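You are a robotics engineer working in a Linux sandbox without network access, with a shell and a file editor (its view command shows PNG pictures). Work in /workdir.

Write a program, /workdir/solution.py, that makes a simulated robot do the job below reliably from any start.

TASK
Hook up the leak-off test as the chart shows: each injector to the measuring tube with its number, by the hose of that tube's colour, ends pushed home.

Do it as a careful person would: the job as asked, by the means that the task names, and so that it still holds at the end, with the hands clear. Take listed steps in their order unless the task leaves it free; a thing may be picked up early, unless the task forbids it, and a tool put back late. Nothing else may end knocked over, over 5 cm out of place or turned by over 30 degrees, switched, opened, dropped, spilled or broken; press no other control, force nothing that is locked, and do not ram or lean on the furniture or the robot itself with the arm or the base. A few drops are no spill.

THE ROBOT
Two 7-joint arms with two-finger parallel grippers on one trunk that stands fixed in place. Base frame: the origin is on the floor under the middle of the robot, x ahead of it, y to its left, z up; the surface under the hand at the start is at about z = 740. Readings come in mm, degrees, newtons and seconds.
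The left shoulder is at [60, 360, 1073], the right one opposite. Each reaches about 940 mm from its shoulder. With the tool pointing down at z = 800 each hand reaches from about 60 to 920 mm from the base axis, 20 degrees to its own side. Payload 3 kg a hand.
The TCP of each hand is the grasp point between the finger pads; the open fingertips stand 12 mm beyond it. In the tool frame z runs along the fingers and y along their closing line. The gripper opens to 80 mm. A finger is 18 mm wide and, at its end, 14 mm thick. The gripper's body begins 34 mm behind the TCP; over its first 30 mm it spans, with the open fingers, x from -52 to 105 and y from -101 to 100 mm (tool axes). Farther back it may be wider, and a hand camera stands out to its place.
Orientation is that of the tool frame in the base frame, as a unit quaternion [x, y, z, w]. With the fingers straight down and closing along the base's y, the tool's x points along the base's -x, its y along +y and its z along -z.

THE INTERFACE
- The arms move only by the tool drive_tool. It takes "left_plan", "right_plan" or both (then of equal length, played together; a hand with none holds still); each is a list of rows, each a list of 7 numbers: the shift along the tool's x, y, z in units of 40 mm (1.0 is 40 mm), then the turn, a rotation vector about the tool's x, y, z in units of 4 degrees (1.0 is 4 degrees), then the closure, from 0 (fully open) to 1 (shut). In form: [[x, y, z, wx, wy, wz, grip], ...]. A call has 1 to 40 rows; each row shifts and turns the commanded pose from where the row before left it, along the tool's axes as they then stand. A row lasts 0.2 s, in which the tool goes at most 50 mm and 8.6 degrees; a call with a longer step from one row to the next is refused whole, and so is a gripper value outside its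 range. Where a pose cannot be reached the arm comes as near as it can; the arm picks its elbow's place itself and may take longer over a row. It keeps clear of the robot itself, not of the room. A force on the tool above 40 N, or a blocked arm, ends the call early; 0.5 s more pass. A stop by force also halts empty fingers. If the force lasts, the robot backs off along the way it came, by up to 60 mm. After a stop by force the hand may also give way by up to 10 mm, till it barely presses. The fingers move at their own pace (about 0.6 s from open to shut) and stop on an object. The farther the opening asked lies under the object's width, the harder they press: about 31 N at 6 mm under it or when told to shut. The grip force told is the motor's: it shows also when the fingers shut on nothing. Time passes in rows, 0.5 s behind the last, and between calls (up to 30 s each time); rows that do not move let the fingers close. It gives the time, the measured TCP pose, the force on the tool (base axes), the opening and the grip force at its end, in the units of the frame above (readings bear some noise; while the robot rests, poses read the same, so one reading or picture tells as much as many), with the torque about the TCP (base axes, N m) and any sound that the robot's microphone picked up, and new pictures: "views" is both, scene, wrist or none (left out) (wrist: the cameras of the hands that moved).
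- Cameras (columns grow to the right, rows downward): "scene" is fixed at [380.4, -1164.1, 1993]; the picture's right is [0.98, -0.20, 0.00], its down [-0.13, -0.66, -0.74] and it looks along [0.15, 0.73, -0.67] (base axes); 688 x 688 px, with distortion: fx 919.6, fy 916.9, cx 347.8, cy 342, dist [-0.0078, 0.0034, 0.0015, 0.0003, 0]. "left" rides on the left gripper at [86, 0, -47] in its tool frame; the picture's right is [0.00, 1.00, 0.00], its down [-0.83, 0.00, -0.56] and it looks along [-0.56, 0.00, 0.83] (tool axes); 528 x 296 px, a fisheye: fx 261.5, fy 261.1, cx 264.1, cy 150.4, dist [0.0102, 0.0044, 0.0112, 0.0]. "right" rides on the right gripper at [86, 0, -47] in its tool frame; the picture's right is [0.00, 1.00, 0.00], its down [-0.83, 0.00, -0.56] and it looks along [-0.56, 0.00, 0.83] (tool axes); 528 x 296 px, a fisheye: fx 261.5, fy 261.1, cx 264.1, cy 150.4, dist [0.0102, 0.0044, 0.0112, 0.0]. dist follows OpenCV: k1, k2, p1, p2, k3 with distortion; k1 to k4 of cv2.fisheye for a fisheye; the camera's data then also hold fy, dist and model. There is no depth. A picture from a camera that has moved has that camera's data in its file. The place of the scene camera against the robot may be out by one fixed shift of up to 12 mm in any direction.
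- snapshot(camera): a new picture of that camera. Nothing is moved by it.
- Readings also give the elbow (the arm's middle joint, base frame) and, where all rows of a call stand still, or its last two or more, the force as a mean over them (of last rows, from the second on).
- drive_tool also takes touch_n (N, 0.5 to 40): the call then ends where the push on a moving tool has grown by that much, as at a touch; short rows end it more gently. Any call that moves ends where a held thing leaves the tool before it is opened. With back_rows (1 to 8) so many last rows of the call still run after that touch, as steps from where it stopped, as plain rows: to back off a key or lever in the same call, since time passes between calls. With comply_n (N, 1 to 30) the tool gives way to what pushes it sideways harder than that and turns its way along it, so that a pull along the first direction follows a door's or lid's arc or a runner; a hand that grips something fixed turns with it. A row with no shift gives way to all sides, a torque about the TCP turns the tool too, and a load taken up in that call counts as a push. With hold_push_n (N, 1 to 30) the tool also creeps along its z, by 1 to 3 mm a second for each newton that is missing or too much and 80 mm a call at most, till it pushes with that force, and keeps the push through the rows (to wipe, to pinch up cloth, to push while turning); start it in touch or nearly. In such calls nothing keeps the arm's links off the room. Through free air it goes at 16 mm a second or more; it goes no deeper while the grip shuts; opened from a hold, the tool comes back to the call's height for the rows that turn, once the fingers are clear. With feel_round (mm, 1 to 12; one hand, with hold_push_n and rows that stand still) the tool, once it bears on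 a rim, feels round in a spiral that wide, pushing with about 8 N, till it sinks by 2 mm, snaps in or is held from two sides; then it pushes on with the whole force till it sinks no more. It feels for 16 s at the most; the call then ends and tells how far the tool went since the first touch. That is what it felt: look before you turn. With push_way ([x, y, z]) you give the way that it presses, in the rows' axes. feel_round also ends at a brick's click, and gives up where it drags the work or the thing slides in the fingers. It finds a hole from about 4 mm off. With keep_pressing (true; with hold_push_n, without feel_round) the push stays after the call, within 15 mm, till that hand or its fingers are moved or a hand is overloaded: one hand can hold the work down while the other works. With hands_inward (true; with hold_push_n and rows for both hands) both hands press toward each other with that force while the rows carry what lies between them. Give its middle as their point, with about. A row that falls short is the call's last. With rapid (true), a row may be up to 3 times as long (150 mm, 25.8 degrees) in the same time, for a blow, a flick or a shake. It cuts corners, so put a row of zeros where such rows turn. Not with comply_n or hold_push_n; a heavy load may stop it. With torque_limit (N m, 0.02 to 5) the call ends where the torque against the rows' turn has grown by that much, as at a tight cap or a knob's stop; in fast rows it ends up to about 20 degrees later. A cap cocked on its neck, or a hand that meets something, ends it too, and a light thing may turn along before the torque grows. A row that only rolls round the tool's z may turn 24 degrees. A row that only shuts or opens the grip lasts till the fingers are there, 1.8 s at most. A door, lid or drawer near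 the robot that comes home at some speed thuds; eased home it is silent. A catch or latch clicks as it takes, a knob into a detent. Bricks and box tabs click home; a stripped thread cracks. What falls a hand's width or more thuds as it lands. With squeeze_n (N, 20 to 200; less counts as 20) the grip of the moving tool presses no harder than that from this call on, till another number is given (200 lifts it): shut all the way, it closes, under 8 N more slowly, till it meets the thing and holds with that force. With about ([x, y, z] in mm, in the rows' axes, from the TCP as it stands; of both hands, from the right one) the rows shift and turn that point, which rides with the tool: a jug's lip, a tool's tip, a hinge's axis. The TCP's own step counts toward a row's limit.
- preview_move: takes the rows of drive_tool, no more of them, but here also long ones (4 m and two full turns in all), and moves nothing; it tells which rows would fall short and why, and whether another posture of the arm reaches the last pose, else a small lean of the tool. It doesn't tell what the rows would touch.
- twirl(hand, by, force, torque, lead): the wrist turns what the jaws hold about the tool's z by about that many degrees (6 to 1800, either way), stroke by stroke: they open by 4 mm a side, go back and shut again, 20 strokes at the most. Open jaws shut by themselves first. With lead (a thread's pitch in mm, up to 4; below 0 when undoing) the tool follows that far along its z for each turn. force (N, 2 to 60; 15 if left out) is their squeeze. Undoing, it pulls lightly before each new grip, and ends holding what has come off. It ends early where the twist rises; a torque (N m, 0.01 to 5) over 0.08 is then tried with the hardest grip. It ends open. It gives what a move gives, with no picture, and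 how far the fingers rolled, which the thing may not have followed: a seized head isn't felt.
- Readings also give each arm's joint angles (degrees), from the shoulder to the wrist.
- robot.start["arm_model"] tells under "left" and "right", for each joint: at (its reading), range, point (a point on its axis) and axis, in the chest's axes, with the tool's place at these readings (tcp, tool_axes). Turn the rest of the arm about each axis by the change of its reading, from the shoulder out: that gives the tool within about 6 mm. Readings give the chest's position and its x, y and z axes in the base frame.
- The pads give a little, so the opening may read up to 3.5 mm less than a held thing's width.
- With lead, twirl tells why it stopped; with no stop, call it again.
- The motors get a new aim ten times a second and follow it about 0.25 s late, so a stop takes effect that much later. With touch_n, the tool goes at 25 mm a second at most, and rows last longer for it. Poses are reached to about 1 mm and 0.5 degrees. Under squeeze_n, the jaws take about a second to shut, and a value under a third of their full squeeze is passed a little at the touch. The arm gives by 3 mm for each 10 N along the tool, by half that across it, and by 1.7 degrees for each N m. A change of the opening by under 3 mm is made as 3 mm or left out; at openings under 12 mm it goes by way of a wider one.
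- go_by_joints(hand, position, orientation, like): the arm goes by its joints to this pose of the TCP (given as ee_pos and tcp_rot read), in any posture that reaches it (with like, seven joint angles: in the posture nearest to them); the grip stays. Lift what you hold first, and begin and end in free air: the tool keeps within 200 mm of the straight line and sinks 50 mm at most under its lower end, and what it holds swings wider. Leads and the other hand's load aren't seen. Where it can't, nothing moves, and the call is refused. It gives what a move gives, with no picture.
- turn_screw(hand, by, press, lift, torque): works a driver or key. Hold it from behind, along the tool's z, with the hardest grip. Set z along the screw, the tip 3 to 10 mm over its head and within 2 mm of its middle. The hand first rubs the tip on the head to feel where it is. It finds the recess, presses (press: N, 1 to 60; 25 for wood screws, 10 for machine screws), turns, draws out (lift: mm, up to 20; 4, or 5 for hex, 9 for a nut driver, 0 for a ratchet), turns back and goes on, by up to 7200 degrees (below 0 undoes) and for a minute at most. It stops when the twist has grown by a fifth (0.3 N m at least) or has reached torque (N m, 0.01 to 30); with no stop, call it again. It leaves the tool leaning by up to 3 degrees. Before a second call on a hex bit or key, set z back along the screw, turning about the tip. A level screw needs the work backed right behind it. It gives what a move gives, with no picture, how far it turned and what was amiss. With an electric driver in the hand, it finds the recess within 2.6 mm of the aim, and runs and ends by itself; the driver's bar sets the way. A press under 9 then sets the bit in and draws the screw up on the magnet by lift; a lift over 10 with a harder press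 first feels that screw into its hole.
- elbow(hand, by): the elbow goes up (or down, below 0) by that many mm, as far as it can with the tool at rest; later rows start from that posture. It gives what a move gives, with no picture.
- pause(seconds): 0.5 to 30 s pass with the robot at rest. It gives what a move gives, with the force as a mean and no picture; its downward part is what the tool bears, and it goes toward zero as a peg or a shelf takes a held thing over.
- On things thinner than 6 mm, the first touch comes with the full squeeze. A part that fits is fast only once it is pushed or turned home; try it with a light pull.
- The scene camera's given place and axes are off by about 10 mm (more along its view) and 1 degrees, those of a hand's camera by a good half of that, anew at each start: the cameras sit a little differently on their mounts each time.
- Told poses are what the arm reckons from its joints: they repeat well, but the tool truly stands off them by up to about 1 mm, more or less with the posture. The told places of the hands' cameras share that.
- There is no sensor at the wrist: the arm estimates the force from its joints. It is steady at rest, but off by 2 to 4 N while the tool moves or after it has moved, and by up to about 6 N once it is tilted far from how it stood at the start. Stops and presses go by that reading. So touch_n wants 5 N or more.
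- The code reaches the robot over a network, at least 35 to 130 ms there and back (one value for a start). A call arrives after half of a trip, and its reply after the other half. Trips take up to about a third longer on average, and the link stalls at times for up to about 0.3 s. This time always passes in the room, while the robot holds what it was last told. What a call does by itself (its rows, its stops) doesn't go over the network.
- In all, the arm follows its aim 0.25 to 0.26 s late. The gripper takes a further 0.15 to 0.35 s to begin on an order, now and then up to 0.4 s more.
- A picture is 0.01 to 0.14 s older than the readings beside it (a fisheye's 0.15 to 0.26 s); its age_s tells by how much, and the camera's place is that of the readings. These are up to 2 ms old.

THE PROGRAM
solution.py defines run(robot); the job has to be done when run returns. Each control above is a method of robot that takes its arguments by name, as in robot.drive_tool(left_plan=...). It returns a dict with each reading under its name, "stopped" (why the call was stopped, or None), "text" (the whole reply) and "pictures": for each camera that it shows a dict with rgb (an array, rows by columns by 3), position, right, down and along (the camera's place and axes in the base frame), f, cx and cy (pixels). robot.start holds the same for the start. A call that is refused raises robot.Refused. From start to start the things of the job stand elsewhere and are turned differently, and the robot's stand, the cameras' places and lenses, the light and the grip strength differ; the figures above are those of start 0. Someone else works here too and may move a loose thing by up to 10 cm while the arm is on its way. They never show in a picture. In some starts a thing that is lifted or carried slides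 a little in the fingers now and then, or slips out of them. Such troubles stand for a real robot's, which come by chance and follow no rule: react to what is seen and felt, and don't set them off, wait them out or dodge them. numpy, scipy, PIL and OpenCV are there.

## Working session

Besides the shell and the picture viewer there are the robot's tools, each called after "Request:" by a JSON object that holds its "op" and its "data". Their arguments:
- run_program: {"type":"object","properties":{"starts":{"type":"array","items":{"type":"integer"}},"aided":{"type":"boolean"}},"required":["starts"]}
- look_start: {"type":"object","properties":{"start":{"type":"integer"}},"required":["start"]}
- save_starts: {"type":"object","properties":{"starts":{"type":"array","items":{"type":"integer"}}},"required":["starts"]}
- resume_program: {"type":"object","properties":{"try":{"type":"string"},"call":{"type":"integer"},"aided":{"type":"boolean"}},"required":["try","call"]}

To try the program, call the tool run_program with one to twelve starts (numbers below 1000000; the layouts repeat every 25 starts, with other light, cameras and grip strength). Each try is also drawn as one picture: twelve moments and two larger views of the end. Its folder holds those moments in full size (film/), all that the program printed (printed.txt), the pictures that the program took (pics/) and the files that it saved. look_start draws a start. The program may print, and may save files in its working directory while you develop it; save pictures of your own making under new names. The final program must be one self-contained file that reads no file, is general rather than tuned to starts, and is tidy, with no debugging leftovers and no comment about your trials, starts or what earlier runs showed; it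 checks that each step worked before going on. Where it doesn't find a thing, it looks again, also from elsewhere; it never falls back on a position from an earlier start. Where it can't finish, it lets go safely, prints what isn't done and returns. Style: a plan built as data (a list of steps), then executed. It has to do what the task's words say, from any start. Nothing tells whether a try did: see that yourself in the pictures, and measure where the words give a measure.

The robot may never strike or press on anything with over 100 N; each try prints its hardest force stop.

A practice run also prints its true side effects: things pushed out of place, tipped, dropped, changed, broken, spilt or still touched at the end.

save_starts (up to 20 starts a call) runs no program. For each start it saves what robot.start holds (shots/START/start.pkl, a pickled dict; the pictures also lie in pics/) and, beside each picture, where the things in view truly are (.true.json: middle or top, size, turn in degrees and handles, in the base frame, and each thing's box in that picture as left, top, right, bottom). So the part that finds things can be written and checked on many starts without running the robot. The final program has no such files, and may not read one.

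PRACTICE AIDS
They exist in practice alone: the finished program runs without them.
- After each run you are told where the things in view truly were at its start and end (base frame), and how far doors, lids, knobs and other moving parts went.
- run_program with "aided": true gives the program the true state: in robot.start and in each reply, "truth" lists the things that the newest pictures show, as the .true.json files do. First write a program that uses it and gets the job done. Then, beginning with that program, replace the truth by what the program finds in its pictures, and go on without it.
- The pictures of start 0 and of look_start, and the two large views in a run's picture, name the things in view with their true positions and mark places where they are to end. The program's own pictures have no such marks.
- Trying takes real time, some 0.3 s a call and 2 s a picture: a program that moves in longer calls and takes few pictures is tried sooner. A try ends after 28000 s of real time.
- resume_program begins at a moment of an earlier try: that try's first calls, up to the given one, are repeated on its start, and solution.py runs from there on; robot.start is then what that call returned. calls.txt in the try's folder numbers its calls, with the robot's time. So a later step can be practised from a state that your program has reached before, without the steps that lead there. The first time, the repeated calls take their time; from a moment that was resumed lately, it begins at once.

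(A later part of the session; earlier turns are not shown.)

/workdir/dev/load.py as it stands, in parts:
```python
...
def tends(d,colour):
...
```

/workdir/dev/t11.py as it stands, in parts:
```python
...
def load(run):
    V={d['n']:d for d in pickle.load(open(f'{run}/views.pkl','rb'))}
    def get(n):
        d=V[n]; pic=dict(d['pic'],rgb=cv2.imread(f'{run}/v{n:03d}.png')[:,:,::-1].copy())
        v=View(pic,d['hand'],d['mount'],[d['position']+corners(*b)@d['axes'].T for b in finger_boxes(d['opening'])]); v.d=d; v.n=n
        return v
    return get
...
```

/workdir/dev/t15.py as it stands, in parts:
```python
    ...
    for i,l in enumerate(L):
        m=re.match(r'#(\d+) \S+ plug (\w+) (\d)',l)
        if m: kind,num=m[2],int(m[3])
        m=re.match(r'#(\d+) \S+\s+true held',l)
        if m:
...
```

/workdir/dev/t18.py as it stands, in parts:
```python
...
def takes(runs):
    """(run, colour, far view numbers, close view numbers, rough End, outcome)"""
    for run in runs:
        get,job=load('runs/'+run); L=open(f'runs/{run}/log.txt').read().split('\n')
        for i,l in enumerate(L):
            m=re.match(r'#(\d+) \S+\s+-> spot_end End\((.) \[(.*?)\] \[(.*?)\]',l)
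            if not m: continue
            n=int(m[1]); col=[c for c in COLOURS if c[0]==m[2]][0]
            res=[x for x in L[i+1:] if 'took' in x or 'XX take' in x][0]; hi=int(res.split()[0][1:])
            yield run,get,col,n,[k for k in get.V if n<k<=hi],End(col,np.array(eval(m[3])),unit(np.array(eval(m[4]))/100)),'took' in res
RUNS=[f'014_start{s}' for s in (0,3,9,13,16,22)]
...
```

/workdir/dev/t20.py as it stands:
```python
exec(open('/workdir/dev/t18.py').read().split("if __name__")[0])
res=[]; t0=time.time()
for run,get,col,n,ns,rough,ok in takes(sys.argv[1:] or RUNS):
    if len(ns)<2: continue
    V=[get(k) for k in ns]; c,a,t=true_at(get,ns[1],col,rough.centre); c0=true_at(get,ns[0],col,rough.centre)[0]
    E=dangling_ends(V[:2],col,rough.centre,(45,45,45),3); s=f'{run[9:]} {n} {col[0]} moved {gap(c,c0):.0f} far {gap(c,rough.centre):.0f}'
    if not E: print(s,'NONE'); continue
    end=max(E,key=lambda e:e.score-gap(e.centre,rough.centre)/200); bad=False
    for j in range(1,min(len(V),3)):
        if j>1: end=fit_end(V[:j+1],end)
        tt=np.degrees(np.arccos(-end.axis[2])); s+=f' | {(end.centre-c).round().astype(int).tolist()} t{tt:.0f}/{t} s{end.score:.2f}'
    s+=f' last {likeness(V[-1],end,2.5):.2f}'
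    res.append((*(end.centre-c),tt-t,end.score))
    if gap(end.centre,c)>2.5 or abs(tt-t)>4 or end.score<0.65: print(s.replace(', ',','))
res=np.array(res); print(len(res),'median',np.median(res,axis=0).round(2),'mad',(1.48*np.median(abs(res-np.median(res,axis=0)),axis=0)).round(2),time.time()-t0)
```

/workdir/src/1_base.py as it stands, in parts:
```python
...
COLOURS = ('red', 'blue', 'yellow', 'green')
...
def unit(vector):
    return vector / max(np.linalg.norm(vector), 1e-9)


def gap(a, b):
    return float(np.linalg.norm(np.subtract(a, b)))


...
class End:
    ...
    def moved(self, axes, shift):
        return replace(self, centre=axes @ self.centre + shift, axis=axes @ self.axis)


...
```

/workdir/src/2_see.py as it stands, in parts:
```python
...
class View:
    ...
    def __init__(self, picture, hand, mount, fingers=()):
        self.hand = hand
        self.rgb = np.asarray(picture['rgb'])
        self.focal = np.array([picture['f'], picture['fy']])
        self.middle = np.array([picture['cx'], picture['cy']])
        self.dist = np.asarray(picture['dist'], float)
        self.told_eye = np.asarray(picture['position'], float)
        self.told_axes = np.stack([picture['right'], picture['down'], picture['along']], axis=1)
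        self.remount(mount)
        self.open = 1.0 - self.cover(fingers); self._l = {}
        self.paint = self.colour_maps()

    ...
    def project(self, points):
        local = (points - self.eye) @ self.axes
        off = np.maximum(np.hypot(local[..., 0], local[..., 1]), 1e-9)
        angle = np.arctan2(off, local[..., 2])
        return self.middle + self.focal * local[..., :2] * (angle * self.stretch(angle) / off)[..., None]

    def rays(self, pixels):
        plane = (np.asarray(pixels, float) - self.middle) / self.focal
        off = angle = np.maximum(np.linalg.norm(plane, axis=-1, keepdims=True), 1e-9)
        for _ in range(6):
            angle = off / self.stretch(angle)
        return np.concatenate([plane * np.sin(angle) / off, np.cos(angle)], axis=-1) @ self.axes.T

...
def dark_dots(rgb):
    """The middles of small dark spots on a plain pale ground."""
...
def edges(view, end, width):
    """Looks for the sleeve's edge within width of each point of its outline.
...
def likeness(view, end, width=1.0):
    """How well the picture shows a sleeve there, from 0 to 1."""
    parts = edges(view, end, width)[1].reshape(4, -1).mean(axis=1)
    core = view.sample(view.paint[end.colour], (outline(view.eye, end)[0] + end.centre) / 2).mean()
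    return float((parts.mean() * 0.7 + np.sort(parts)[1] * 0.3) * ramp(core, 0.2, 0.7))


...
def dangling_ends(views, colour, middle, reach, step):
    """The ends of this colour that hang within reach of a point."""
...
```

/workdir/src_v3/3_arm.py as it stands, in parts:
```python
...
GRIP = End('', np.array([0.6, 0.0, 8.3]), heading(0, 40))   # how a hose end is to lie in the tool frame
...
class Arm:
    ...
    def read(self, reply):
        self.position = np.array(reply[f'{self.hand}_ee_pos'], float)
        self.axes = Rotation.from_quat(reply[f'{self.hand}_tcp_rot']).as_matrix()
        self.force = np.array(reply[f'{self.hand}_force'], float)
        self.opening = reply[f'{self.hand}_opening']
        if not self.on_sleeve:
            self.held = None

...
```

```bash
cd /workdir
cat > dev/t21.py <<'E'
exec(open('/workdir/dev/t18.py').read().split("if __name__")[0])
t0=time.time(); N=good=0
for run in RUNS:
    get,job=load('runs/'+run); L=open(f'runs/{run}/log.txt').read().split('\n')
    for l in L:
        m=re.match(r'#(\d+) \S+\s+(-> spot_end End\((.)|XX spot_end no dangling end of the (.))',l)
        if not m: continue
        n=int(m[1]); col=[c for c in COLOURS if c[0]==(m[3] or m[4])][0]
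        ns=[k for k in get.V if n-10<=k<=n and abs(get.V[k]['pose'][2]-48)<0.1 and get.V[k]['opening']>70][:3]
        V=[get(k) for k in ns]; side=1 if V[0].hand=='left' else -1
        below=np.array([min(job.middle[0]-150,615),-70*side,1100])
        E=dangling_ends(V,col,below,(160,160,210),6); T=[(c,t) for c,a,t in tends(V[-1].d,col) if c[2]<1300]
        hit=[min([(round(gap(e.centre,c)),round(e.score,2)) for e in E],default=None) for c,t in T]
        false=[(e.centre.round().astype(int).tolist(),round(e.score,2)) for e in E if all(gap(e.centre,c)>25 for c,t in T)]
        N+=1
        if false or not T or any(h is None or h[0]>8 or h[1]<0.7 for h in hit): print(run[9:],n,col[0],[(c.astype(int).tolist(),t,h) for (c,t),h in zip(T,hit)],'false',false)
print(N,time.time()-t0)
E
python3 dev/t21.py | sed 's/, /,/g'
cat > dev/t22.py <<'E'
exec(open('/workdir/dev/t18.py').read().split("if __name__")[0])
def in_hand(view, end):
    for width in (8, 4, 2):
        offsets, clarity = edges(view, end, width)
        left, right, _, front = (offsets * clarity).reshape(4, -1).sum(axis=1) / (clarity.reshape(4, -1).sum(axis=1) + 0.01)
        end = replace(end, centre=end.centre + front * end.axis + (right - left) / 2 * unit(np.cross(end.axis, view.eye - end.centre)))
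    return replace(end,score=likeness(view,end))
ims=[]
for run in RUNS:
    get,job=load('runs/'+run); L=open(f'runs/{run}/log.txt').read().split('\n')
    for i,l in enumerate(L):
        m=re.match(r'#(\d+) \S+ plug (\w+) (\d)',l)
        if m: kind,num=m[2],int(m[3])
        m=re.match(r'#(\d+) \S+\s+true held',l)
        if m:
            v=get(int(m[1])); d=v.d; port=job.ports[kind,num]; v.open[:]=1
            c,a,t=min(tends(d,port.colour),key=lambda e:gap(e[0],d['position']))
            e=in_hand(v,replace(GRIP,colour=port.colour).moved(d['axes'],d['position'])); y=d['axes'][:,1]
            dots=dark_dots(v.rgb); u=v.project(port.mouth); k=np.linalg.norm(dots-u,axis=1).argmin(); r=v.rays(dots[k])
            p=v.eye+r*gap(v.eye,port.mouth); B=np.array([port.inward,np.cross(y,port.inward),y])
            print(run[9:],kind[0]+str(num),'plug-true along,up,y',(B@(e.centre-c)).round(1).tolist(),f's{e.score:.2f} y {(e.centre-d["position"])@y:.1f} | hole',(B@(p-port.mouth)).round(1).tolist())
E
python3 dev/t22.py | sed 's/, /,/g; s/plug-true along,up,y//'
```

```text
0 55 r [([598,-57,1090],2,(5,1.0)),([613,12,1212],5,(144,1.0))] false []
0 207 r [([654,-27,969],44,(4,1.0))] false [([658,-67,1062],0.53)]
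0 247 b [([608,-16,1270],12,(239,1.0)),([594,83,1055],2,(1,1.0))] false []
0 267 b [([607,20,961],8,None)] false []
0 330 b [([605,6,972],35,None)] false []
0 342 b [([605,6,972],35,None)] false []
0 354 b [([605,6,972],35,None)] false []
0 366 b [([605,6,972],35,None)] false []
0 378 b [([605,6,972],35,None)] false []
0 428 y [([603,-5,975],26,None)] false []
3 53 r [([615,-58,1085],2,(1,1.0)),([628,12,1218],6,(151,1.0))] false []
3 293 y [([611,12,947],5,None)] false []
3 308 y [([623,9,946],6,None)] false []
3 327 y [([623,9,946],6,None)] false []
3 390 y [([621,-4,948],31,None)] false []
3 398 y [([622,2,949],31,None)] false []
9 55 r [([610,19,1251],10,(210,1.0)),([596,-76,1068],3,(4,1.0))] false []
9 147 r [([667,-84,988],46,(40,0.59))] false [([725,-168,966],0.65),([697,-105,971],0.59)]
9 155 r [([655,-82,985],44,(5,1.0))] false [([672,-116,978],0.62),([710,-235,978],0.55)]
9 223 r [([665,-68,984],50,None)] false []
9 233 r [([656,-84,986],53,None)] false []
9 275 r [([687,-298,1080],31,None)] false []
9 354 b [([611,-16,1249],9,(202,1.0)),([595,71,1070],3,(3,1.0))] false []
9 373 b [([611,-16,1249],9,(204,1.0)),([595,71,1070],2,(5,1.0))] false []
9 392 b [([611,-16,1249],9,(204,1.0)),([595,71,1070],3,(5,1.0))] false []
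9 426 y [([613,91,1029],6,(10,0.65)),([613,-18,1288],17,(282,0.65))] false [([767,-45,884],1.0),([592,154,1017],0.66),([623,236,995],0.53)]
9 441 y [([593,87,1028],3,(4,1.0)),([613,-18,1288],17,(285,1.0))] false [([767,-48,885],0.99)]
9 523 y [([615,10,948],28,None)] false []
9 579 y [([523,-40,960],32,(256,0.99))] false [([768,-46,884],0.99)]
9 587 y [([577,-2,950],41,None)] false []
9 627 g [([605,11,1211],5,(144,0.99)),([594,-60,1092],2,(5,0.99))] false []
9 686 g [([616,52,957],6,None)] false []
9 762 g [([639,-16,970],47,None)] false []
9 779 g [([639,-16,970],47,None)] false []
9 796 g [([639,-16,970],47,None)] false []
13 55 r [([609,-96,1072],45,None),([630,13,1281],10,None)] false []
13 108 r [([687,-46,952],27,(307,0.59))] false [([622,244,1031],0.59)]
13 186 b [([619,94,1019],11,(19,0.98))] false []
13 225 b [([643,9,957],7,None)] false []
13 288 b [([635,6,968],33,None)] false []
13 300 b [([635,6,968],33,None)] false []
13 312 b [([635,6,968],33,None)] false []
13 324 b [([635,6,968],33,(265,0.51))] false [([771,-214,1028],0.51)]
13 392 y [([612,-1,955],2,None)] false []
13 450 y [([616,-18,953],29,None)] false []
13 467 y [([616,-18,953],29,None)] false []
13 484 y [([616,-18,953],29,None)] false []
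13 501 y [([614,-16,953],29,None)] false []
13 539 g [([609,-96,1036],2,(8,0.99)),([630,20,1294],19,(288,0.99))] false []
13 643 g [([644,-1,966],42,None)] false []
13 655 g [([644,-2,966],42,None)] false []
13 667 g [([644,-2,966],42,None)] false []
13 679 g [([644,-2,966],42,None)] false []
16 55 r [([604,-93,1027],2,(11,0.93))] false []
16 137 r [([593,10,969],46,(168,0.59))] false [([695,-123,982],0.59)]
16 149 r [([593,10,969],46,None)] false []
16 161 r [([593,8,969],46,(177,0.6))] false [([697,-135,977],0.6)]
16 173 r [([593,8,969],46,(155,0.59))] false [([685,-116,981],0.59)]
16 185 r [([593,8,969],46,(178,0.57))] false [([697,-137,975],0.57)]
16 214 b [([606,-15,1261],10,(225,1.0)),([598,80,1057],2,(1,1.0))] false []
16 234 b [([599,-8,957],2,None)] false []
16 304 y [([570,138,967],5,(129,0.64))] false [([587,12,985],0.64)]
16 312 y [([592,105,966],2,(17,0.52))] false []
16 372 y [([529,-36,968],28,None)] false []
16 380 y [([570,4,959],36,None)] false []
16 458 g [([593,20,1271],11,(249,1.0)),([607,-83,1049],2,(7,1.0))] false []
16 478 g [([583,-16,959],13,None)] false []
22 55 r [([618,9,950],1,None)] false []
22 79 r [([667,-81,965],31,(197,0.54))] false [([742,-262,941],0.54)]
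22 87 r [([596,-30,958],22,None)] false []
22 149 b [([627,-8,1199],5,(118,0.95)),([618,51,1100],2,(7,0.95))] false []
22 173 b [([616,-9,969],2,None)] false []
22 257 y [([617,-10,960],2,None)] false []
22 274 y [([616,-17,958],3,None)] false []
104 33.52327489852905
0 t1  [1.4,1.7,1.7] s0.88 y 1.3 | hole [0.6,0.1,1.5]
0 i1  [-1.3,0.1,-0.0] s0.77 y -0.3 | hole [-1.0,-0.2,-0.3]
0 t2  [0.4,0.3,1.0] s0.94 y 1.2 | hole [0.6,0.1,1.5]
0 i2  [-1.4,1.6,0.0] s0.17 y -0.4 | hole [-0.7,-0.1,-0.5]
3 t1  [1.0,0.2,0.5] s1.00 y 0.4 | hole [1.1,0.3,0.3]
3 i1  [-0.7,-0.2,-0.7] s0.65 y 0.1 | hole [-0.4,-0.1,0.0]
3 t1  [1.0,2.0,0.2] s1.00 y 0.3 | hole [0.9,0.3,0.1]
3 i1  [-1.0,2.4,-1.4] s0.67 y -0.1 | hole [-1.4,-0.5,-0.7]
3 t3  [0.8,0.7,0.5] s0.98 y 0.2 | hole [1.4,0.4,0.1]
3 i3  [-2.9,-0.5,-1.1] s0.34 y 0.7 | hole [-1.1,-0.4,-0.4]
9 t1  [-1.2,-1.5,2.1] s0.82 y 1.4 | hole [-1.3,-0.5,2.6]
9 i1  [0.5,2.0,-0.5] s0.57 y 0.4 | hole [-0.1,-0.0,-1.0]
9 t1  [-1.1,3.3,1.3] s0.82 y 1.1 | hole [-1.2,-0.5,2.5]
9 i1  [1.2,1.1,-0.4] s0.77 y 1.1 | hole [7.8,2.9,8.5]
9 t1  [-1.7,0.5,1.9] s0.82 y 1.6 | hole [-1.4,-0.5,2.8]
9 t3  [-2.2,-0.8,1.9] s0.82 y 1.5 | hole [-1.0,-0.3,2.7]
9 i3  [-0.5,0.9,-0.8] s0.53 y 0.3 | hole [-1.0,-0.3,-0.7]
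9 t3  [-2.0,-1.4,2.4] s0.82 y 1.4 | hole [-1.2,-0.4,2.7]
9 t4  [-1.7,1.1,2.1] s0.77 y 1.4 | hole [-1.3,-0.4,2.7]
9 t4  [-1.8,0.4,2.0] s0.69 y 1.9 | hole [-1.6,-0.6,2.4]
9 i4  [1.4,1.7,-1.0] s0.41 y 0.1 | hole [-0.5,-0.2,-0.9]
9 t4  [-2.3,-1.1,2.3] s0.74 y 1.9 | hole [-1.8,-0.6,2.7]
9 i4  [-0.1,0.8,-1.4] s0.69 y 0.2 | hole [-1.0,-0.3,-0.9]
13 t1  [2.1,7.3,1.0] s0.82 y 1.0 | hole [0.7,0.2,1.3]
13 t1  [1.2,3.2,1.3] s1.00 y 1.2 | hole [0.8,0.2,1.5]
13 i1  [-0.4,-1.4,-0.2] s0.76 y -1.0 | hole [0.2,0.1,-0.2]
13 t2  [0.2,1.8,1.3] s0.94 y 1.3 | hole [0.3,0.1,1.2]
13 i2  [-0.9,0.7,-0.2] s0.15 y 0.2 | hole [-0.1,-0.1,0.1]
13 t3  [0.2,2.6,1.4] s0.81 y 1.0 | hole [0.6,0.1,1.2]
13 i3  [-0.7,1.6,-0.5] s0.70 y -0.6 | hole [-0.2,-0.1,0.0]
13 t4  [0.0,-0.0,1.4] s0.77 y 2.0 | hole [0.4,0.2,1.5]
13 i4  [-0.7,-0.0,-0.0] s0.18 y -0.4 | hole [-0.7,-0.2,0.6]
16 t1  [-0.5,0.3,0.5] s1.00 y 0.8 | hole [-0.3,-0.2,1.3]
16 i1  [-1.0,-1.9,0.2] s0.74 y 0.4 | hole [-0.6,-0.2,0.0]
16 t2  [-0.1,0.3,1.3] s0.87 y 1.0 | hole [-0.1,-0.1,0.9]
16 i2  [-1.0,-0.3,-0.2] s0.45 y 0.2 | hole [-0.6,-0.2,-0.1]
16 t3  [0.0,-1.2,1.6] s0.90 y 0.8 | hole [-0.0,-0.1,1.6]
16 t4  [-0.3,0.9,1.1] s0.99 y 1.2 | hole [0.0,-0.1,1.1]
16 i4  [-0.7,-1.4,-0.6] s0.60 y -0.1 | hole [-0.3,-0.2,-0.5]
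22 t1  [-0.6,-0.1,-0.6] s1.00 y -0.4 | hole [-1.3,-0.3,-0.3]
22 i1  [-0.8,-1.2,0.2] s0.79 y 0.8 | hole [-0.7,-0.2,0.0]
22 t2  [-1.7,1.0,-0.6] s1.00 y 0.3 | hole [-2.3,-0.6,-0.5]
22 i2  [-1.3,0.3,0.3] s0.49 y 0.1 | hole [-0.3,-0.1,-0.1]
22 t3  [-2.0,0.0,0.1] s0.93 y 0.4 | hole [-2.4,-0.6,-0.7]
22 i3  [-0.7,0.6,0.8] s0.78 y 0.8 | hole [-0.3,-0.1,-0.3]
```

```bash
cd /workdir && wc -l src/*.py && cat src/1_base.py src/2_see.py
```

```text
  147 src/1_base.py
  286 src/2_see.py
  153 src/3_arm.py
  372 src/4_job.py
  958 total
"""Hooks up the injector leak-off test.

The hand cameras locate the tube and injector ports, and are calibrated on them.  One hand
lifts a hose off the bench until its ends dangle.  The hands then take the two ends in the
air, the right one pushes its end into the tube and the left one its end into the injector.
Lengths are in mm, angles in degrees, positions in the base frame.
"""
import itertools
from dataclasses import dataclass, replace

import cv2
import numpy as np
from scipy.ndimage import maximum_filter, uniform_filter
from scipy.optimize import least_squares, linear_sum_assignment
from scipy.spatial.transform import Rotation

X, Y, Z = np.eye(3)
COLOURS = ('red', 'blue', 'yellow', 'green')

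BENCH = 740.0
RADIUS, HALF, TIP = 7.0, 13.0, 10.0     # a hose end: radius and half length of its sleeve, length of its tip
HOSE_RADIUS = 2.5
CRUISE = 1000.0                         # the tool clears the kit and its hoses at this height
HOIST = 1410.0                          # a hose held at this height dangles clear of them
SPACING = {'tube': 42.0, 'injector': 65.0}
HEIGHT = {'tube': 135.0, 'injector': 125.0}
SOLIDS = {                              # boxes about the middle of each row of ports
    'tube': [((0, -86, -135), (28, 86, 12)), ((-24, -100, -135), (51, 100, -128))],
    'injector': [((-45, -136, -125), (45, 136, -61)), ((-60, -156, -125), (60, 156, -118)),
                 ((-30, -110, -65), (30, 110, -52)), ((-16, -114, -65), (30, 114, 0))],
}


class Setback(Exception):
    """An attempt did not work; the step may be tried again."""


def unit(vector):
    return vector / max(np.linalg.norm(vector), 1e-9)


def gap(a, b):
    return float(np.linalg.norm(np.subtract(a, b)))


def wrap(angle):
    return (angle + 180.0) % 360.0 - 180.0


def heading(yaw, rise=0.0):
    yaw, rise = np.radians([yaw, rise])
    return np.array([np.cos(yaw) * np.cos(rise), np.sin(yaw) * np.cos(rise), np.sin(rise)])


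def bearing(vector):
    return float(np.degrees(np.arctan2(vector[1], vector[0])))


def frame(yaw):
    return np.stack([heading(yaw), heading(yaw + 90), Z], axis=1)


def corners(low, high):
    return np.array(list(itertools.product(*zip(low, high))), float)


def grid(*ranges):
    return np.stack(np.meshgrid(*ranges, indexing='ij'), axis=-1).astype(float)


@dataclass
class Pose:
    """A tool pose with a level closing line; with a positive pitch the fingers lean toward yaw."""
    position: np.ndarray
    yaw: float = 0.0
    pitch: float = 0.0

    @property
    def axes(self):
        return np.stack([-heading(self.yaw, self.pitch), heading(self.yaw + 90),
                         heading(self.yaw, self.pitch - 90)], axis=1)

    def shifted(self, shift):
        return Pose(self.position + shift, self.yaw, self.pitch)

    def at_height(self, z):
        return self.shifted(Z * (z - self.position[2]))

    def toward(self, other, share):
        return Pose(self.position + share * (other.position - self.position),
                    self.yaw + share * (other.yaw - self.yaw), self.pitch + share * (other.pitch - self.pitch))

    def steps_to(self, other, step, turn):
        spin = np.hypot(other.yaw - self.yaw, other.pitch - self.pitch)
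        return int(max(gap(self.position, other.position) / step, spin / turn)) + 1


@dataclass
class End:
    """A hose end: the middle of its sleeve, and the way its tip points."""
    colour: str
    centre: np.ndarray
    axis: np.ndarray
    score: float = 0.0

    def moved(self, axes, shift):
        return replace(self, centre=axes @ self.centre + shift, axis=axes @ self.axis)


@dataclass
class Port:
    kind: str
    number: int
    mouth: np.ndarray
    yaw: float
    colour: str
    done: bool = False

    @property
    def inward(self):
        return heading(self.yaw) if self.kind == 'tube' else -Z

    @property
    def seat(self):
        """The hose end as it sits in this port."""
        return End(self.colour, self.mouth - HALF * self.inward, self.inward)

    def __str__(self):
        return f'{self.colour} hose to {self.kind} {self.number}'


@dataclass
class Row:
    """The four ports of the rack or of the injector block."""
    kind: str
    centre: np.ndarray
    yaw: float = 0.0

    @property
    def mouths(self):
        return self.centre + np.outer(np.arange(4) - 1.5, heading(self.yaw + 90)) * SPACING[self.kind]

    def clearance(self, points):
        """The least distance from the points to the solid parts that carry this row."""
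        local = (points - self.centre) @ frame(self.yaw)
        return min(np.linalg.norm(local - np.clip(local, low, high), axis=1).min()
                   for low, high in SOLIDS[self.kind])
# ---------------------------------------------------------------- pictures

def ramp(values, low, high):
    return np.clip((values - low) / (high - low), 0.0, 1.0)


class View:
    """A picture of a hand camera, with its fisheye model and its colour maps."""

    def __init__(self, picture, hand, mount, fingers=()):
        self.hand = hand
        self.rgb = np.asarray(picture['rgb'])
        self.focal = np.array([picture['f'], picture['fy']])
        self.middle = np.array([picture['cx'], picture['cy']])
        self.dist = np.asarray(picture['dist'], float)
        self.told_eye = np.asarray(picture['position'], float)
        self.told_axes = np.stack([picture['right'], picture['down'], picture['along']], axis=1)
        self.remount(mount)
        self.open = 1.0 - self.cover(fingers); self._l = {}
        self.paint = self.colour_maps()

    def remount(self, mount):
        """Applies a correction of the camera's place and turn on its mount."""
        self.eye = self.told_eye + self.told_axes @ mount[:3]
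        self.axes = self.told_axes @ Rotation.from_rotvec(mount[3:], degrees=True).as_matrix()

    def stretch(self, angle):
        return 1.0 + sum(k * angle ** (2 * i + 2) for i, k in enumerate(self.dist))

    def project(self, points):
        local = (points - self.eye) @ self.axes
        off = np.maximum(np.hypot(local[..., 0], local[..., 1]), 1e-9)
        angle = np.arctan2(off, local[..., 2])
        return self.middle + self.focal * local[..., :2] * (angle * self.stretch(angle) / off)[..., None]

    def rays(self, pixels):
        plane = (np.asarray(pixels, float) - self.middle) / self.focal
        off = angle = np.maximum(np.linalg.norm(plane, axis=-1, keepdims=True), 1e-9)
        for _ in range(6):
            angle = off / self.stretch(angle)
        return np.concatenate([plane * np.sin(angle) / off, np.cos(angle)], axis=-1) @ self.axes.T

    def on_level(self, pixels, z):
        rays = self.rays(pixels)
        return self.eye + rays * (z - self.eye[2]) / np.minimum(rays[..., 2:], -1e-3)

    def sample(self, image, points):
        pixels = self.project(points)
        flat = np.resize(pixels.astype(np.float32), (pixels[..., 0].size // 1024 + 1, min(pixels[..., 0].size, 1024), 2))
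        values = cv2.remap(image, flat, None, cv2.INTER_LINEAR).reshape(-1, *image.shape[2:])
        return values[:pixels[..., 0].size].reshape(*pixels.shape[:-1], *image.shape[2:])

    def layers(self, colour):
        if colour not in self._l: self._l[colour] = np.dstack([self.smooth, self.paint[colour], self.open]).astype(np.float32)
        return self._l[colour]

    def shows(self, points):
        pixels = self.project(points)
        return bool(((pixels > 4) & (pixels < np.array(self.rgb.shape[1::-1]) - 5)).all())

    def cover(self, bodies):
        """A mask of the pixels that convex bodies, each given by its corners, take up."""
        mask = np.zeros(self.rgb.shape[:2], np.uint8)
        for body in bodies:
            pairs = np.array(list(itertools.combinations(body, 2)))
            points = np.linspace(pairs[:, 0], pairs[:, 1], 6).reshape(-1, 3)
            points = points[(points - self.eye) @ self.axes[:, 2] > 5]
            if len(points) > 2:
                cv2.fillConvexPoly(mask, cv2.convexHull(np.round(self.project(points)).astype(np.int32)), 1)
        return mask.astype(np.float32)

    def colour_maps(self):
        smooth = self.smooth = cv2.GaussianBlur(self.rgb.astype(np.float32), (0, 0), 0.7) + 4.0
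        red, blue = np.log(smooth[..., 0] / smooth[..., 1]), np.log(smooth[..., 2] / smooth[..., 1])
        lit = ramp(smooth.max(axis=2), 22, 36)
        yellow = -blue - 1.25 * red
        maps = {
            'red': ramp(red + 0.35 * blue, 0.34, 0.72) * ramp(blue, -0.85, -0.6),
            'blue': ramp(blue - 0.5 * red, 0.12, 0.48) * ramp(-red, -0.25, -0.05),
            'yellow': ramp(yellow, 0.26, 0.7) * ramp(red, -0.15, -0.03),
            'green': ramp(-red, -0.02, 0.4) * ramp(-blue, 0.1, 0.25),
            'wood': ramp(red, 0.1, 0.17) * ramp(-blue, 0.16, 0.24) * ramp(-abs(yellow - 0.05), -0.36, -0.24),
            'metal': ramp(-np.hypot(red, blue), -0.32, -0.16),
        }
        maps = {name: image * lit for name, image in maps.items()}
        maps['hose'] = np.max([maps[colour] for colour in COLOURS], axis=0)
        return maps


# ---------------------------------------------------------------- finding the ports

def dark_dots(rgb):
    """The middles of small dark spots on a plain pale ground."""
    grey = cv2.GaussianBlur(cv2.cvtColor(rgb, cv2.COLOR_RGB2GRAY).astype(np.float32), (0, 0), 0.6)
    square = np.ones((3, 3), np.uint8)
    dots = []
    for size in (7, 13, 21):
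        disc = cv2.getStructuringElement(cv2.MORPH_ELLIPSE, (size, size))
        ground = cv2.morphologyEx(grey, cv2.MORPH_CLOSE, disc)
        depth = (ground - grey) / (ground + 5) * (ground > 40)
        peaks = (depth >= cv2.dilate(depth, disc)) & (depth > 0.3)
        for row, column in np.argwhere(peaks[size:-size, size:-size]) + size:
            if any(abs(column - u) + abs(row - v) < 5 for u, v in dots):
                continue
            window = np.s_[row - size:row + size + 1, column - size:column + size + 1]
            patch, low = grey[window], grey[row, column]
            labels = cv2.connectedComponents((patch < (ground[row, column] + low) / 2).astype(np.uint8))[1]
            spot = (labels == labels[size, size]).astype(np.uint8)
            if spot.sum() > spot[1:-1, 1:-1].sum():
                continue
            spot = cv2.dilate(spot, square)
            rim = cv2.dilate(spot, square) > spot
            level, tint = np.median(patch[rim]), np.median(rgb[window][rim], axis=0)
            if patch[rim].std() > 0.16 * level or np.ptp(tint) > 0.42 * tint.max() or low > 0.68 * level:
                continue
            weight = ramp(-patch, -0.9 * level, -0.8 * low - 0.2 * level) * spot
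            rows, columns = np.mgrid[window]
            dots.append((np.average(columns, weights=weight), np.average(rows, weights=weight)))
    return np.array(dots).reshape(-1, 2)


def rows_seen(view, dots, kind):
    """Every run of four dots that is spaced like this kind of port."""
    points = view.on_level(dots, BENCH + HEIGHT[kind])
    points = points[(np.linalg.norm(points - view.eye, axis=1) < 420) & (points[:, 0] > 550)]
    for first, last in itertools.permutations(points, 2):
        step = (last - first) / 3
        if abs(np.linalg.norm(step) / SPACING[kind] - 1) < 0.12 and abs(step[0]) < 0.4 * step[1]:
            if sum(np.linalg.norm(points - first - i * step, axis=1).min() for i in (1, 2)) < 5:
                yield Row(kind, (first + last) / 2, bearing(step) - 90)


def agreed_row(sightings, kind):
    """The row of ports that at least two pictures agree on, or None."""
    found = [(view, row) for view, dots in sightings for row in rows_seen(view, dots, kind)]
    groups = [[(view, row) for view, row in found if gap(row.centre, seed.centre) < 16] for _, seed in found]
    group = max(groups, key=lambda group: len({view for view, _ in group}), default=[])
    if len({view for view, _ in group}) < 2:
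        return None
    return Row(kind, np.mean([row.centre for _, row in group], axis=0), np.mean([row.yaw for _, row in group]))


def adjust(sightings, rows):
    """Fits the rows and both camera mounts to all the dots.

    Returns the rows, the mounts and how many dots each camera contributed.
    """
    def unpack(x):
        fitted = [Row(row.kind, x[12 + 4 * i:15 + 4 * i], x[15 + 4 * i]) for i, row in enumerate(rows)]
        mounts = {'left': x[:6], 'right': x[6:12]}
        for view, _ in sightings:
            view.remount(mounts[view.hand])
        return fitted, mounts, np.vstack([row.mouths for row in fitted])

    def misfit(x, matches):
        fitted, _, mouths = unpack(x)
        errors = [(view.project(mouths[which]) - dots).ravel() for view, which, dots in matches]
        heights = [row.centre[2] - BENCH - HEIGHT[row.kind] for row in fitted]
        return np.concatenate(errors + [x[:12] * np.tile([0.06] * 3 + [0.6] * 3, 2), heights])

    x = np.concatenate([np.zeros(12)] + [[*row.centre, row.yaw] for row in rows])
    for gate, scale in ((20, 4.0), (8, 1.0), (2.5, 0.5)):
        mouths, matches = unpack(x)[2], []
        for view, dots in sightings:
            if len(dots):
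                distances = np.linalg.norm(view.project(mouths)[:, None] - dots, axis=2)
                which = np.nonzero(distances.min(axis=1) < gate)[0]
                matches.append((view, which, dots[distances.argmin(axis=1)[which]]))
        x = least_squares(misfit, x, args=(matches,), loss='cauchy', f_scale=scale).x
    counts = {hand: sum(len(which) for view, which, _ in matches if view.hand == hand) for hand in ('left', 'right')}
    return (*unpack(x)[:2], counts)


def tube_colours(views, rack):
    """The colour of each tube, read from its label on top of the rack."""
    patch = np.array([(x, y, 12) for x in range(5, 24, 3) for y in range(-12, 13, 3)]) @ frame(rack.yaw).T
    votes = np.array([[sum(view.sample(view.paint[colour], mouth + patch).mean() for view in views)
                       for colour in COLOURS] for mouth in rack.mouths])
    return [COLOURS[i] for i in linear_sum_assignment(-votes)[1]]


# ---------------------------------------------------------------- finding the hose ends

def outline(eye, end):
    """Points on the sleeve's outline as seen from eye, six on each flank and each face, and their normals."""
    side = unit(np.cross(end.axis, eye - end.centre))
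    up = np.cross(side, end.axis)
    angles = np.radians([25, 40, 53, 127, 140, 155])[:, None]
    points = [end.centre + way * RADIUS * side + np.outer(np.linspace(-10, 10, 6), end.axis) for way in (-1, 1)]
    tangents = [np.tile(way * end.axis, (6, 1)) for way in (-1, 1)]
    for way in (-1, 1):
        rim = -up if way * (eye - end.centre) @ end.axis > HALF else up
        points.append(end.centre + way * HALF * end.axis + RADIUS * (np.cos(angles) * side + np.sin(angles) * rim))
        tangents.append(way * (np.sin(angles) * -side + np.cos(angles) * rim))
    points = np.vstack(points)
    normals = np.cross(np.vstack(tangents), eye - points)
    return points, normals / np.linalg.norm(normals, axis=1, keepdims=True)


def edges(view, end, width):
    """Looks for the sleeve's edge within width of each point of its outline.

    Returns how far outside the points it lies, and how clear it is there, from 0 to 1.
    """
    points, normals = outline(view.eye, end)
    pixel = max(gap(view.eye, end.centre) / view.focal[0], 0.5)
    margins = np.arange(-round(width / pixel) - 3, round(width / pixel) + 4) * pixel
    values = view.sample(view.layers(end.colour), points + margins[:, None, None] * normals)
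    rgb, paint, free = values[..., :3], values[..., 3], values[..., 4]
    step = np.linalg.norm(rgb[4:-2] - rgb[2:-4], axis=-1) / (np.linalg.norm(rgb[:3].mean(axis=0), axis=-1) + 40)
    strength = step * np.maximum(paint[:-6], paint[1:-5]) * (1 - 0.75 * paint[6:]) * free.min(axis=0) + 1e-3
    return margins[3:-3] @ strength ** 3 / np.sum(strength ** 3, axis=0), ramp(strength.max(axis=0), 0.02, 0.14)


def likeness(view, end, width=1.0):
    """How well the picture shows a sleeve there, from 0 to 1."""
    parts = edges(view, end, width)[1].reshape(4, -1).mean(axis=1)
    core = view.sample(view.paint[end.colour], (outline(view.eye, end)[0] + end.centre) / 2).mean()
    return float((parts.mean() * 0.7 + np.sort(parts)[1] * 0.3) * ramp(core, 0.2, 0.7))


def fit_end(views, end):
    """Fits the sleeve's outline to the pictures, starting from a guess."""
    for width in (5, 4, 3, 2, 1.5, 1.5):
        offsets, clarity = np.hstack([edges(view, end, width) for view in views])
        points, normals = np.hstack([outline(view.eye, end) for view in views])
        across = np.linalg.svd(end.axis[None])[2][1:] / HALF
        slopes = np.hstack([normals, normals @ across.T * ((points - end.centre) @ end.axis)[:, None]])
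        change = np.zeros(5)
        for _ in range(5):
            weights = clarity / (1 + ((slopes @ change - offsets) / (0.3 * width)) ** 2)
            change = np.linalg.solve(slopes.T * weights @ slopes + 0.05 * np.eye(5), slopes.T * weights @ offsets)
        end = End(end.colour, end.centre + change[:3], unit(end.axis + change[3:] @ across))
    return replace(end, score=float(np.mean([likeness(view, end) for view in views])))


def dangling_ends(views, colour, middle, reach, step):
    """The ends of this colour that hang within reach of a point."""
    points = middle + grid(*[np.arange(-half, half + 1, step) for half in reach])
    votes = 0.0
    for view in views:
        mask = cv2.resize(view.paint[colour] * view.open, None, fx=2, fy=2) > 0.4
        depth = cv2.resize(cv2.distanceTransform(mask.astype(np.uint8), cv2.DIST_L2, 5) / 2, view.open.shape[::-1])
        radius = view.sample(depth, points) * np.linalg.norm(points - view.eye, axis=-1) / view.focal[0]
        votes = votes + ramp(radius, 2.5, 6.5) * (0.5 + 0.5 * ramp(-radius, -12, -9))
    votes = uniform_filter(votes, int(8 / step) * 2 + 1)
    peaks = (votes >= maximum_filter(votes, int(20 / step) | 1)) & (votes > 0.1)
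    axes = [-Z] + [heading(yaw, -58) for yaw in range(0, 360, 60)]
    ends = [fit_end(views, End(colour, centre, axis)) for centre in points[peaks][np.argsort(-votes[peaks])[:5]] for axis in axes]
    ends = sorted((end for end in ends if end.score > 0.5), key=lambda end: -end.score)
    return [end for i, end in enumerate(ends) if all(gap(end.centre, other.centre) > 20 for other in ends[:i])]


# ---------------------------------------------------------------- finding a hose on the bench

@dataclass
class Piece:
    """A straight piece of hose: how clearly it is seen, and how much lies where the fingers would go."""
    centre: np.ndarray
    yaw: float
    score: float
    clutter: float


def band_kernels(yaw, pitch):
    """Averaging kernels along a line: over a hose, just beside it, and under the two fingers."""
    along, across = np.abs(grid(*[np.arange(-32, 33, pitch)] * 2, [0])[:, :, 0] @ frame(yaw)).transpose(2, 0, 1)[:2]
    bands = [ramp(-along, -length - pitch, -length) * ramp(-abs(across - middle), -width - pitch, -width)
             for length, middle, width in ((10, 0, 0.5), (8, 5.5, 0.5), (10.5, 16.5, 8))]
    return [band / band.sum() for band in bands]


def find_pieces(views, colour, middle, reach, pitch=1.0):
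    """The pieces of a hose that all these pictures show at the height of middle, within reach of it."""
    points = middle + grid(np.arange(-reach[0], reach[0], pitch), np.arange(-reach[1], reach[1], pitch), [0])[:, :, 0]
    own, wood, hose = ([view.sample(view.paint[name] * view.open, points) for view in views]
                       for name in (colour, 'wood', 'hose'))
    taken = np.maximum(np.mean(hose, axis=0), 0.4 * (1 - np.max(wood, axis=0)))
    yaws, scores, clutter = np.arange(0, 180, 7.5), [], []
    for yaw in yaws:
        over, beside, fingers = band_kernels(yaw, pitch)
        scores.append(np.min([cv2.filter2D(image, -1, over - beside) for image in own], axis=0))
        clutter.append(cv2.filter2D(taken, -1, fingers))
    best, score = np.argmax(scores, axis=0), np.max(scores, axis=0)
    peaks = np.argwhere((score >= maximum_filter(score, 4)) & (score > 0.45))
    return [Piece(points[i, j], yaws[best[i, j]], float(score[i, j]), float(clutter[best[i, j]][i, j])) for i, j in peaks]
```

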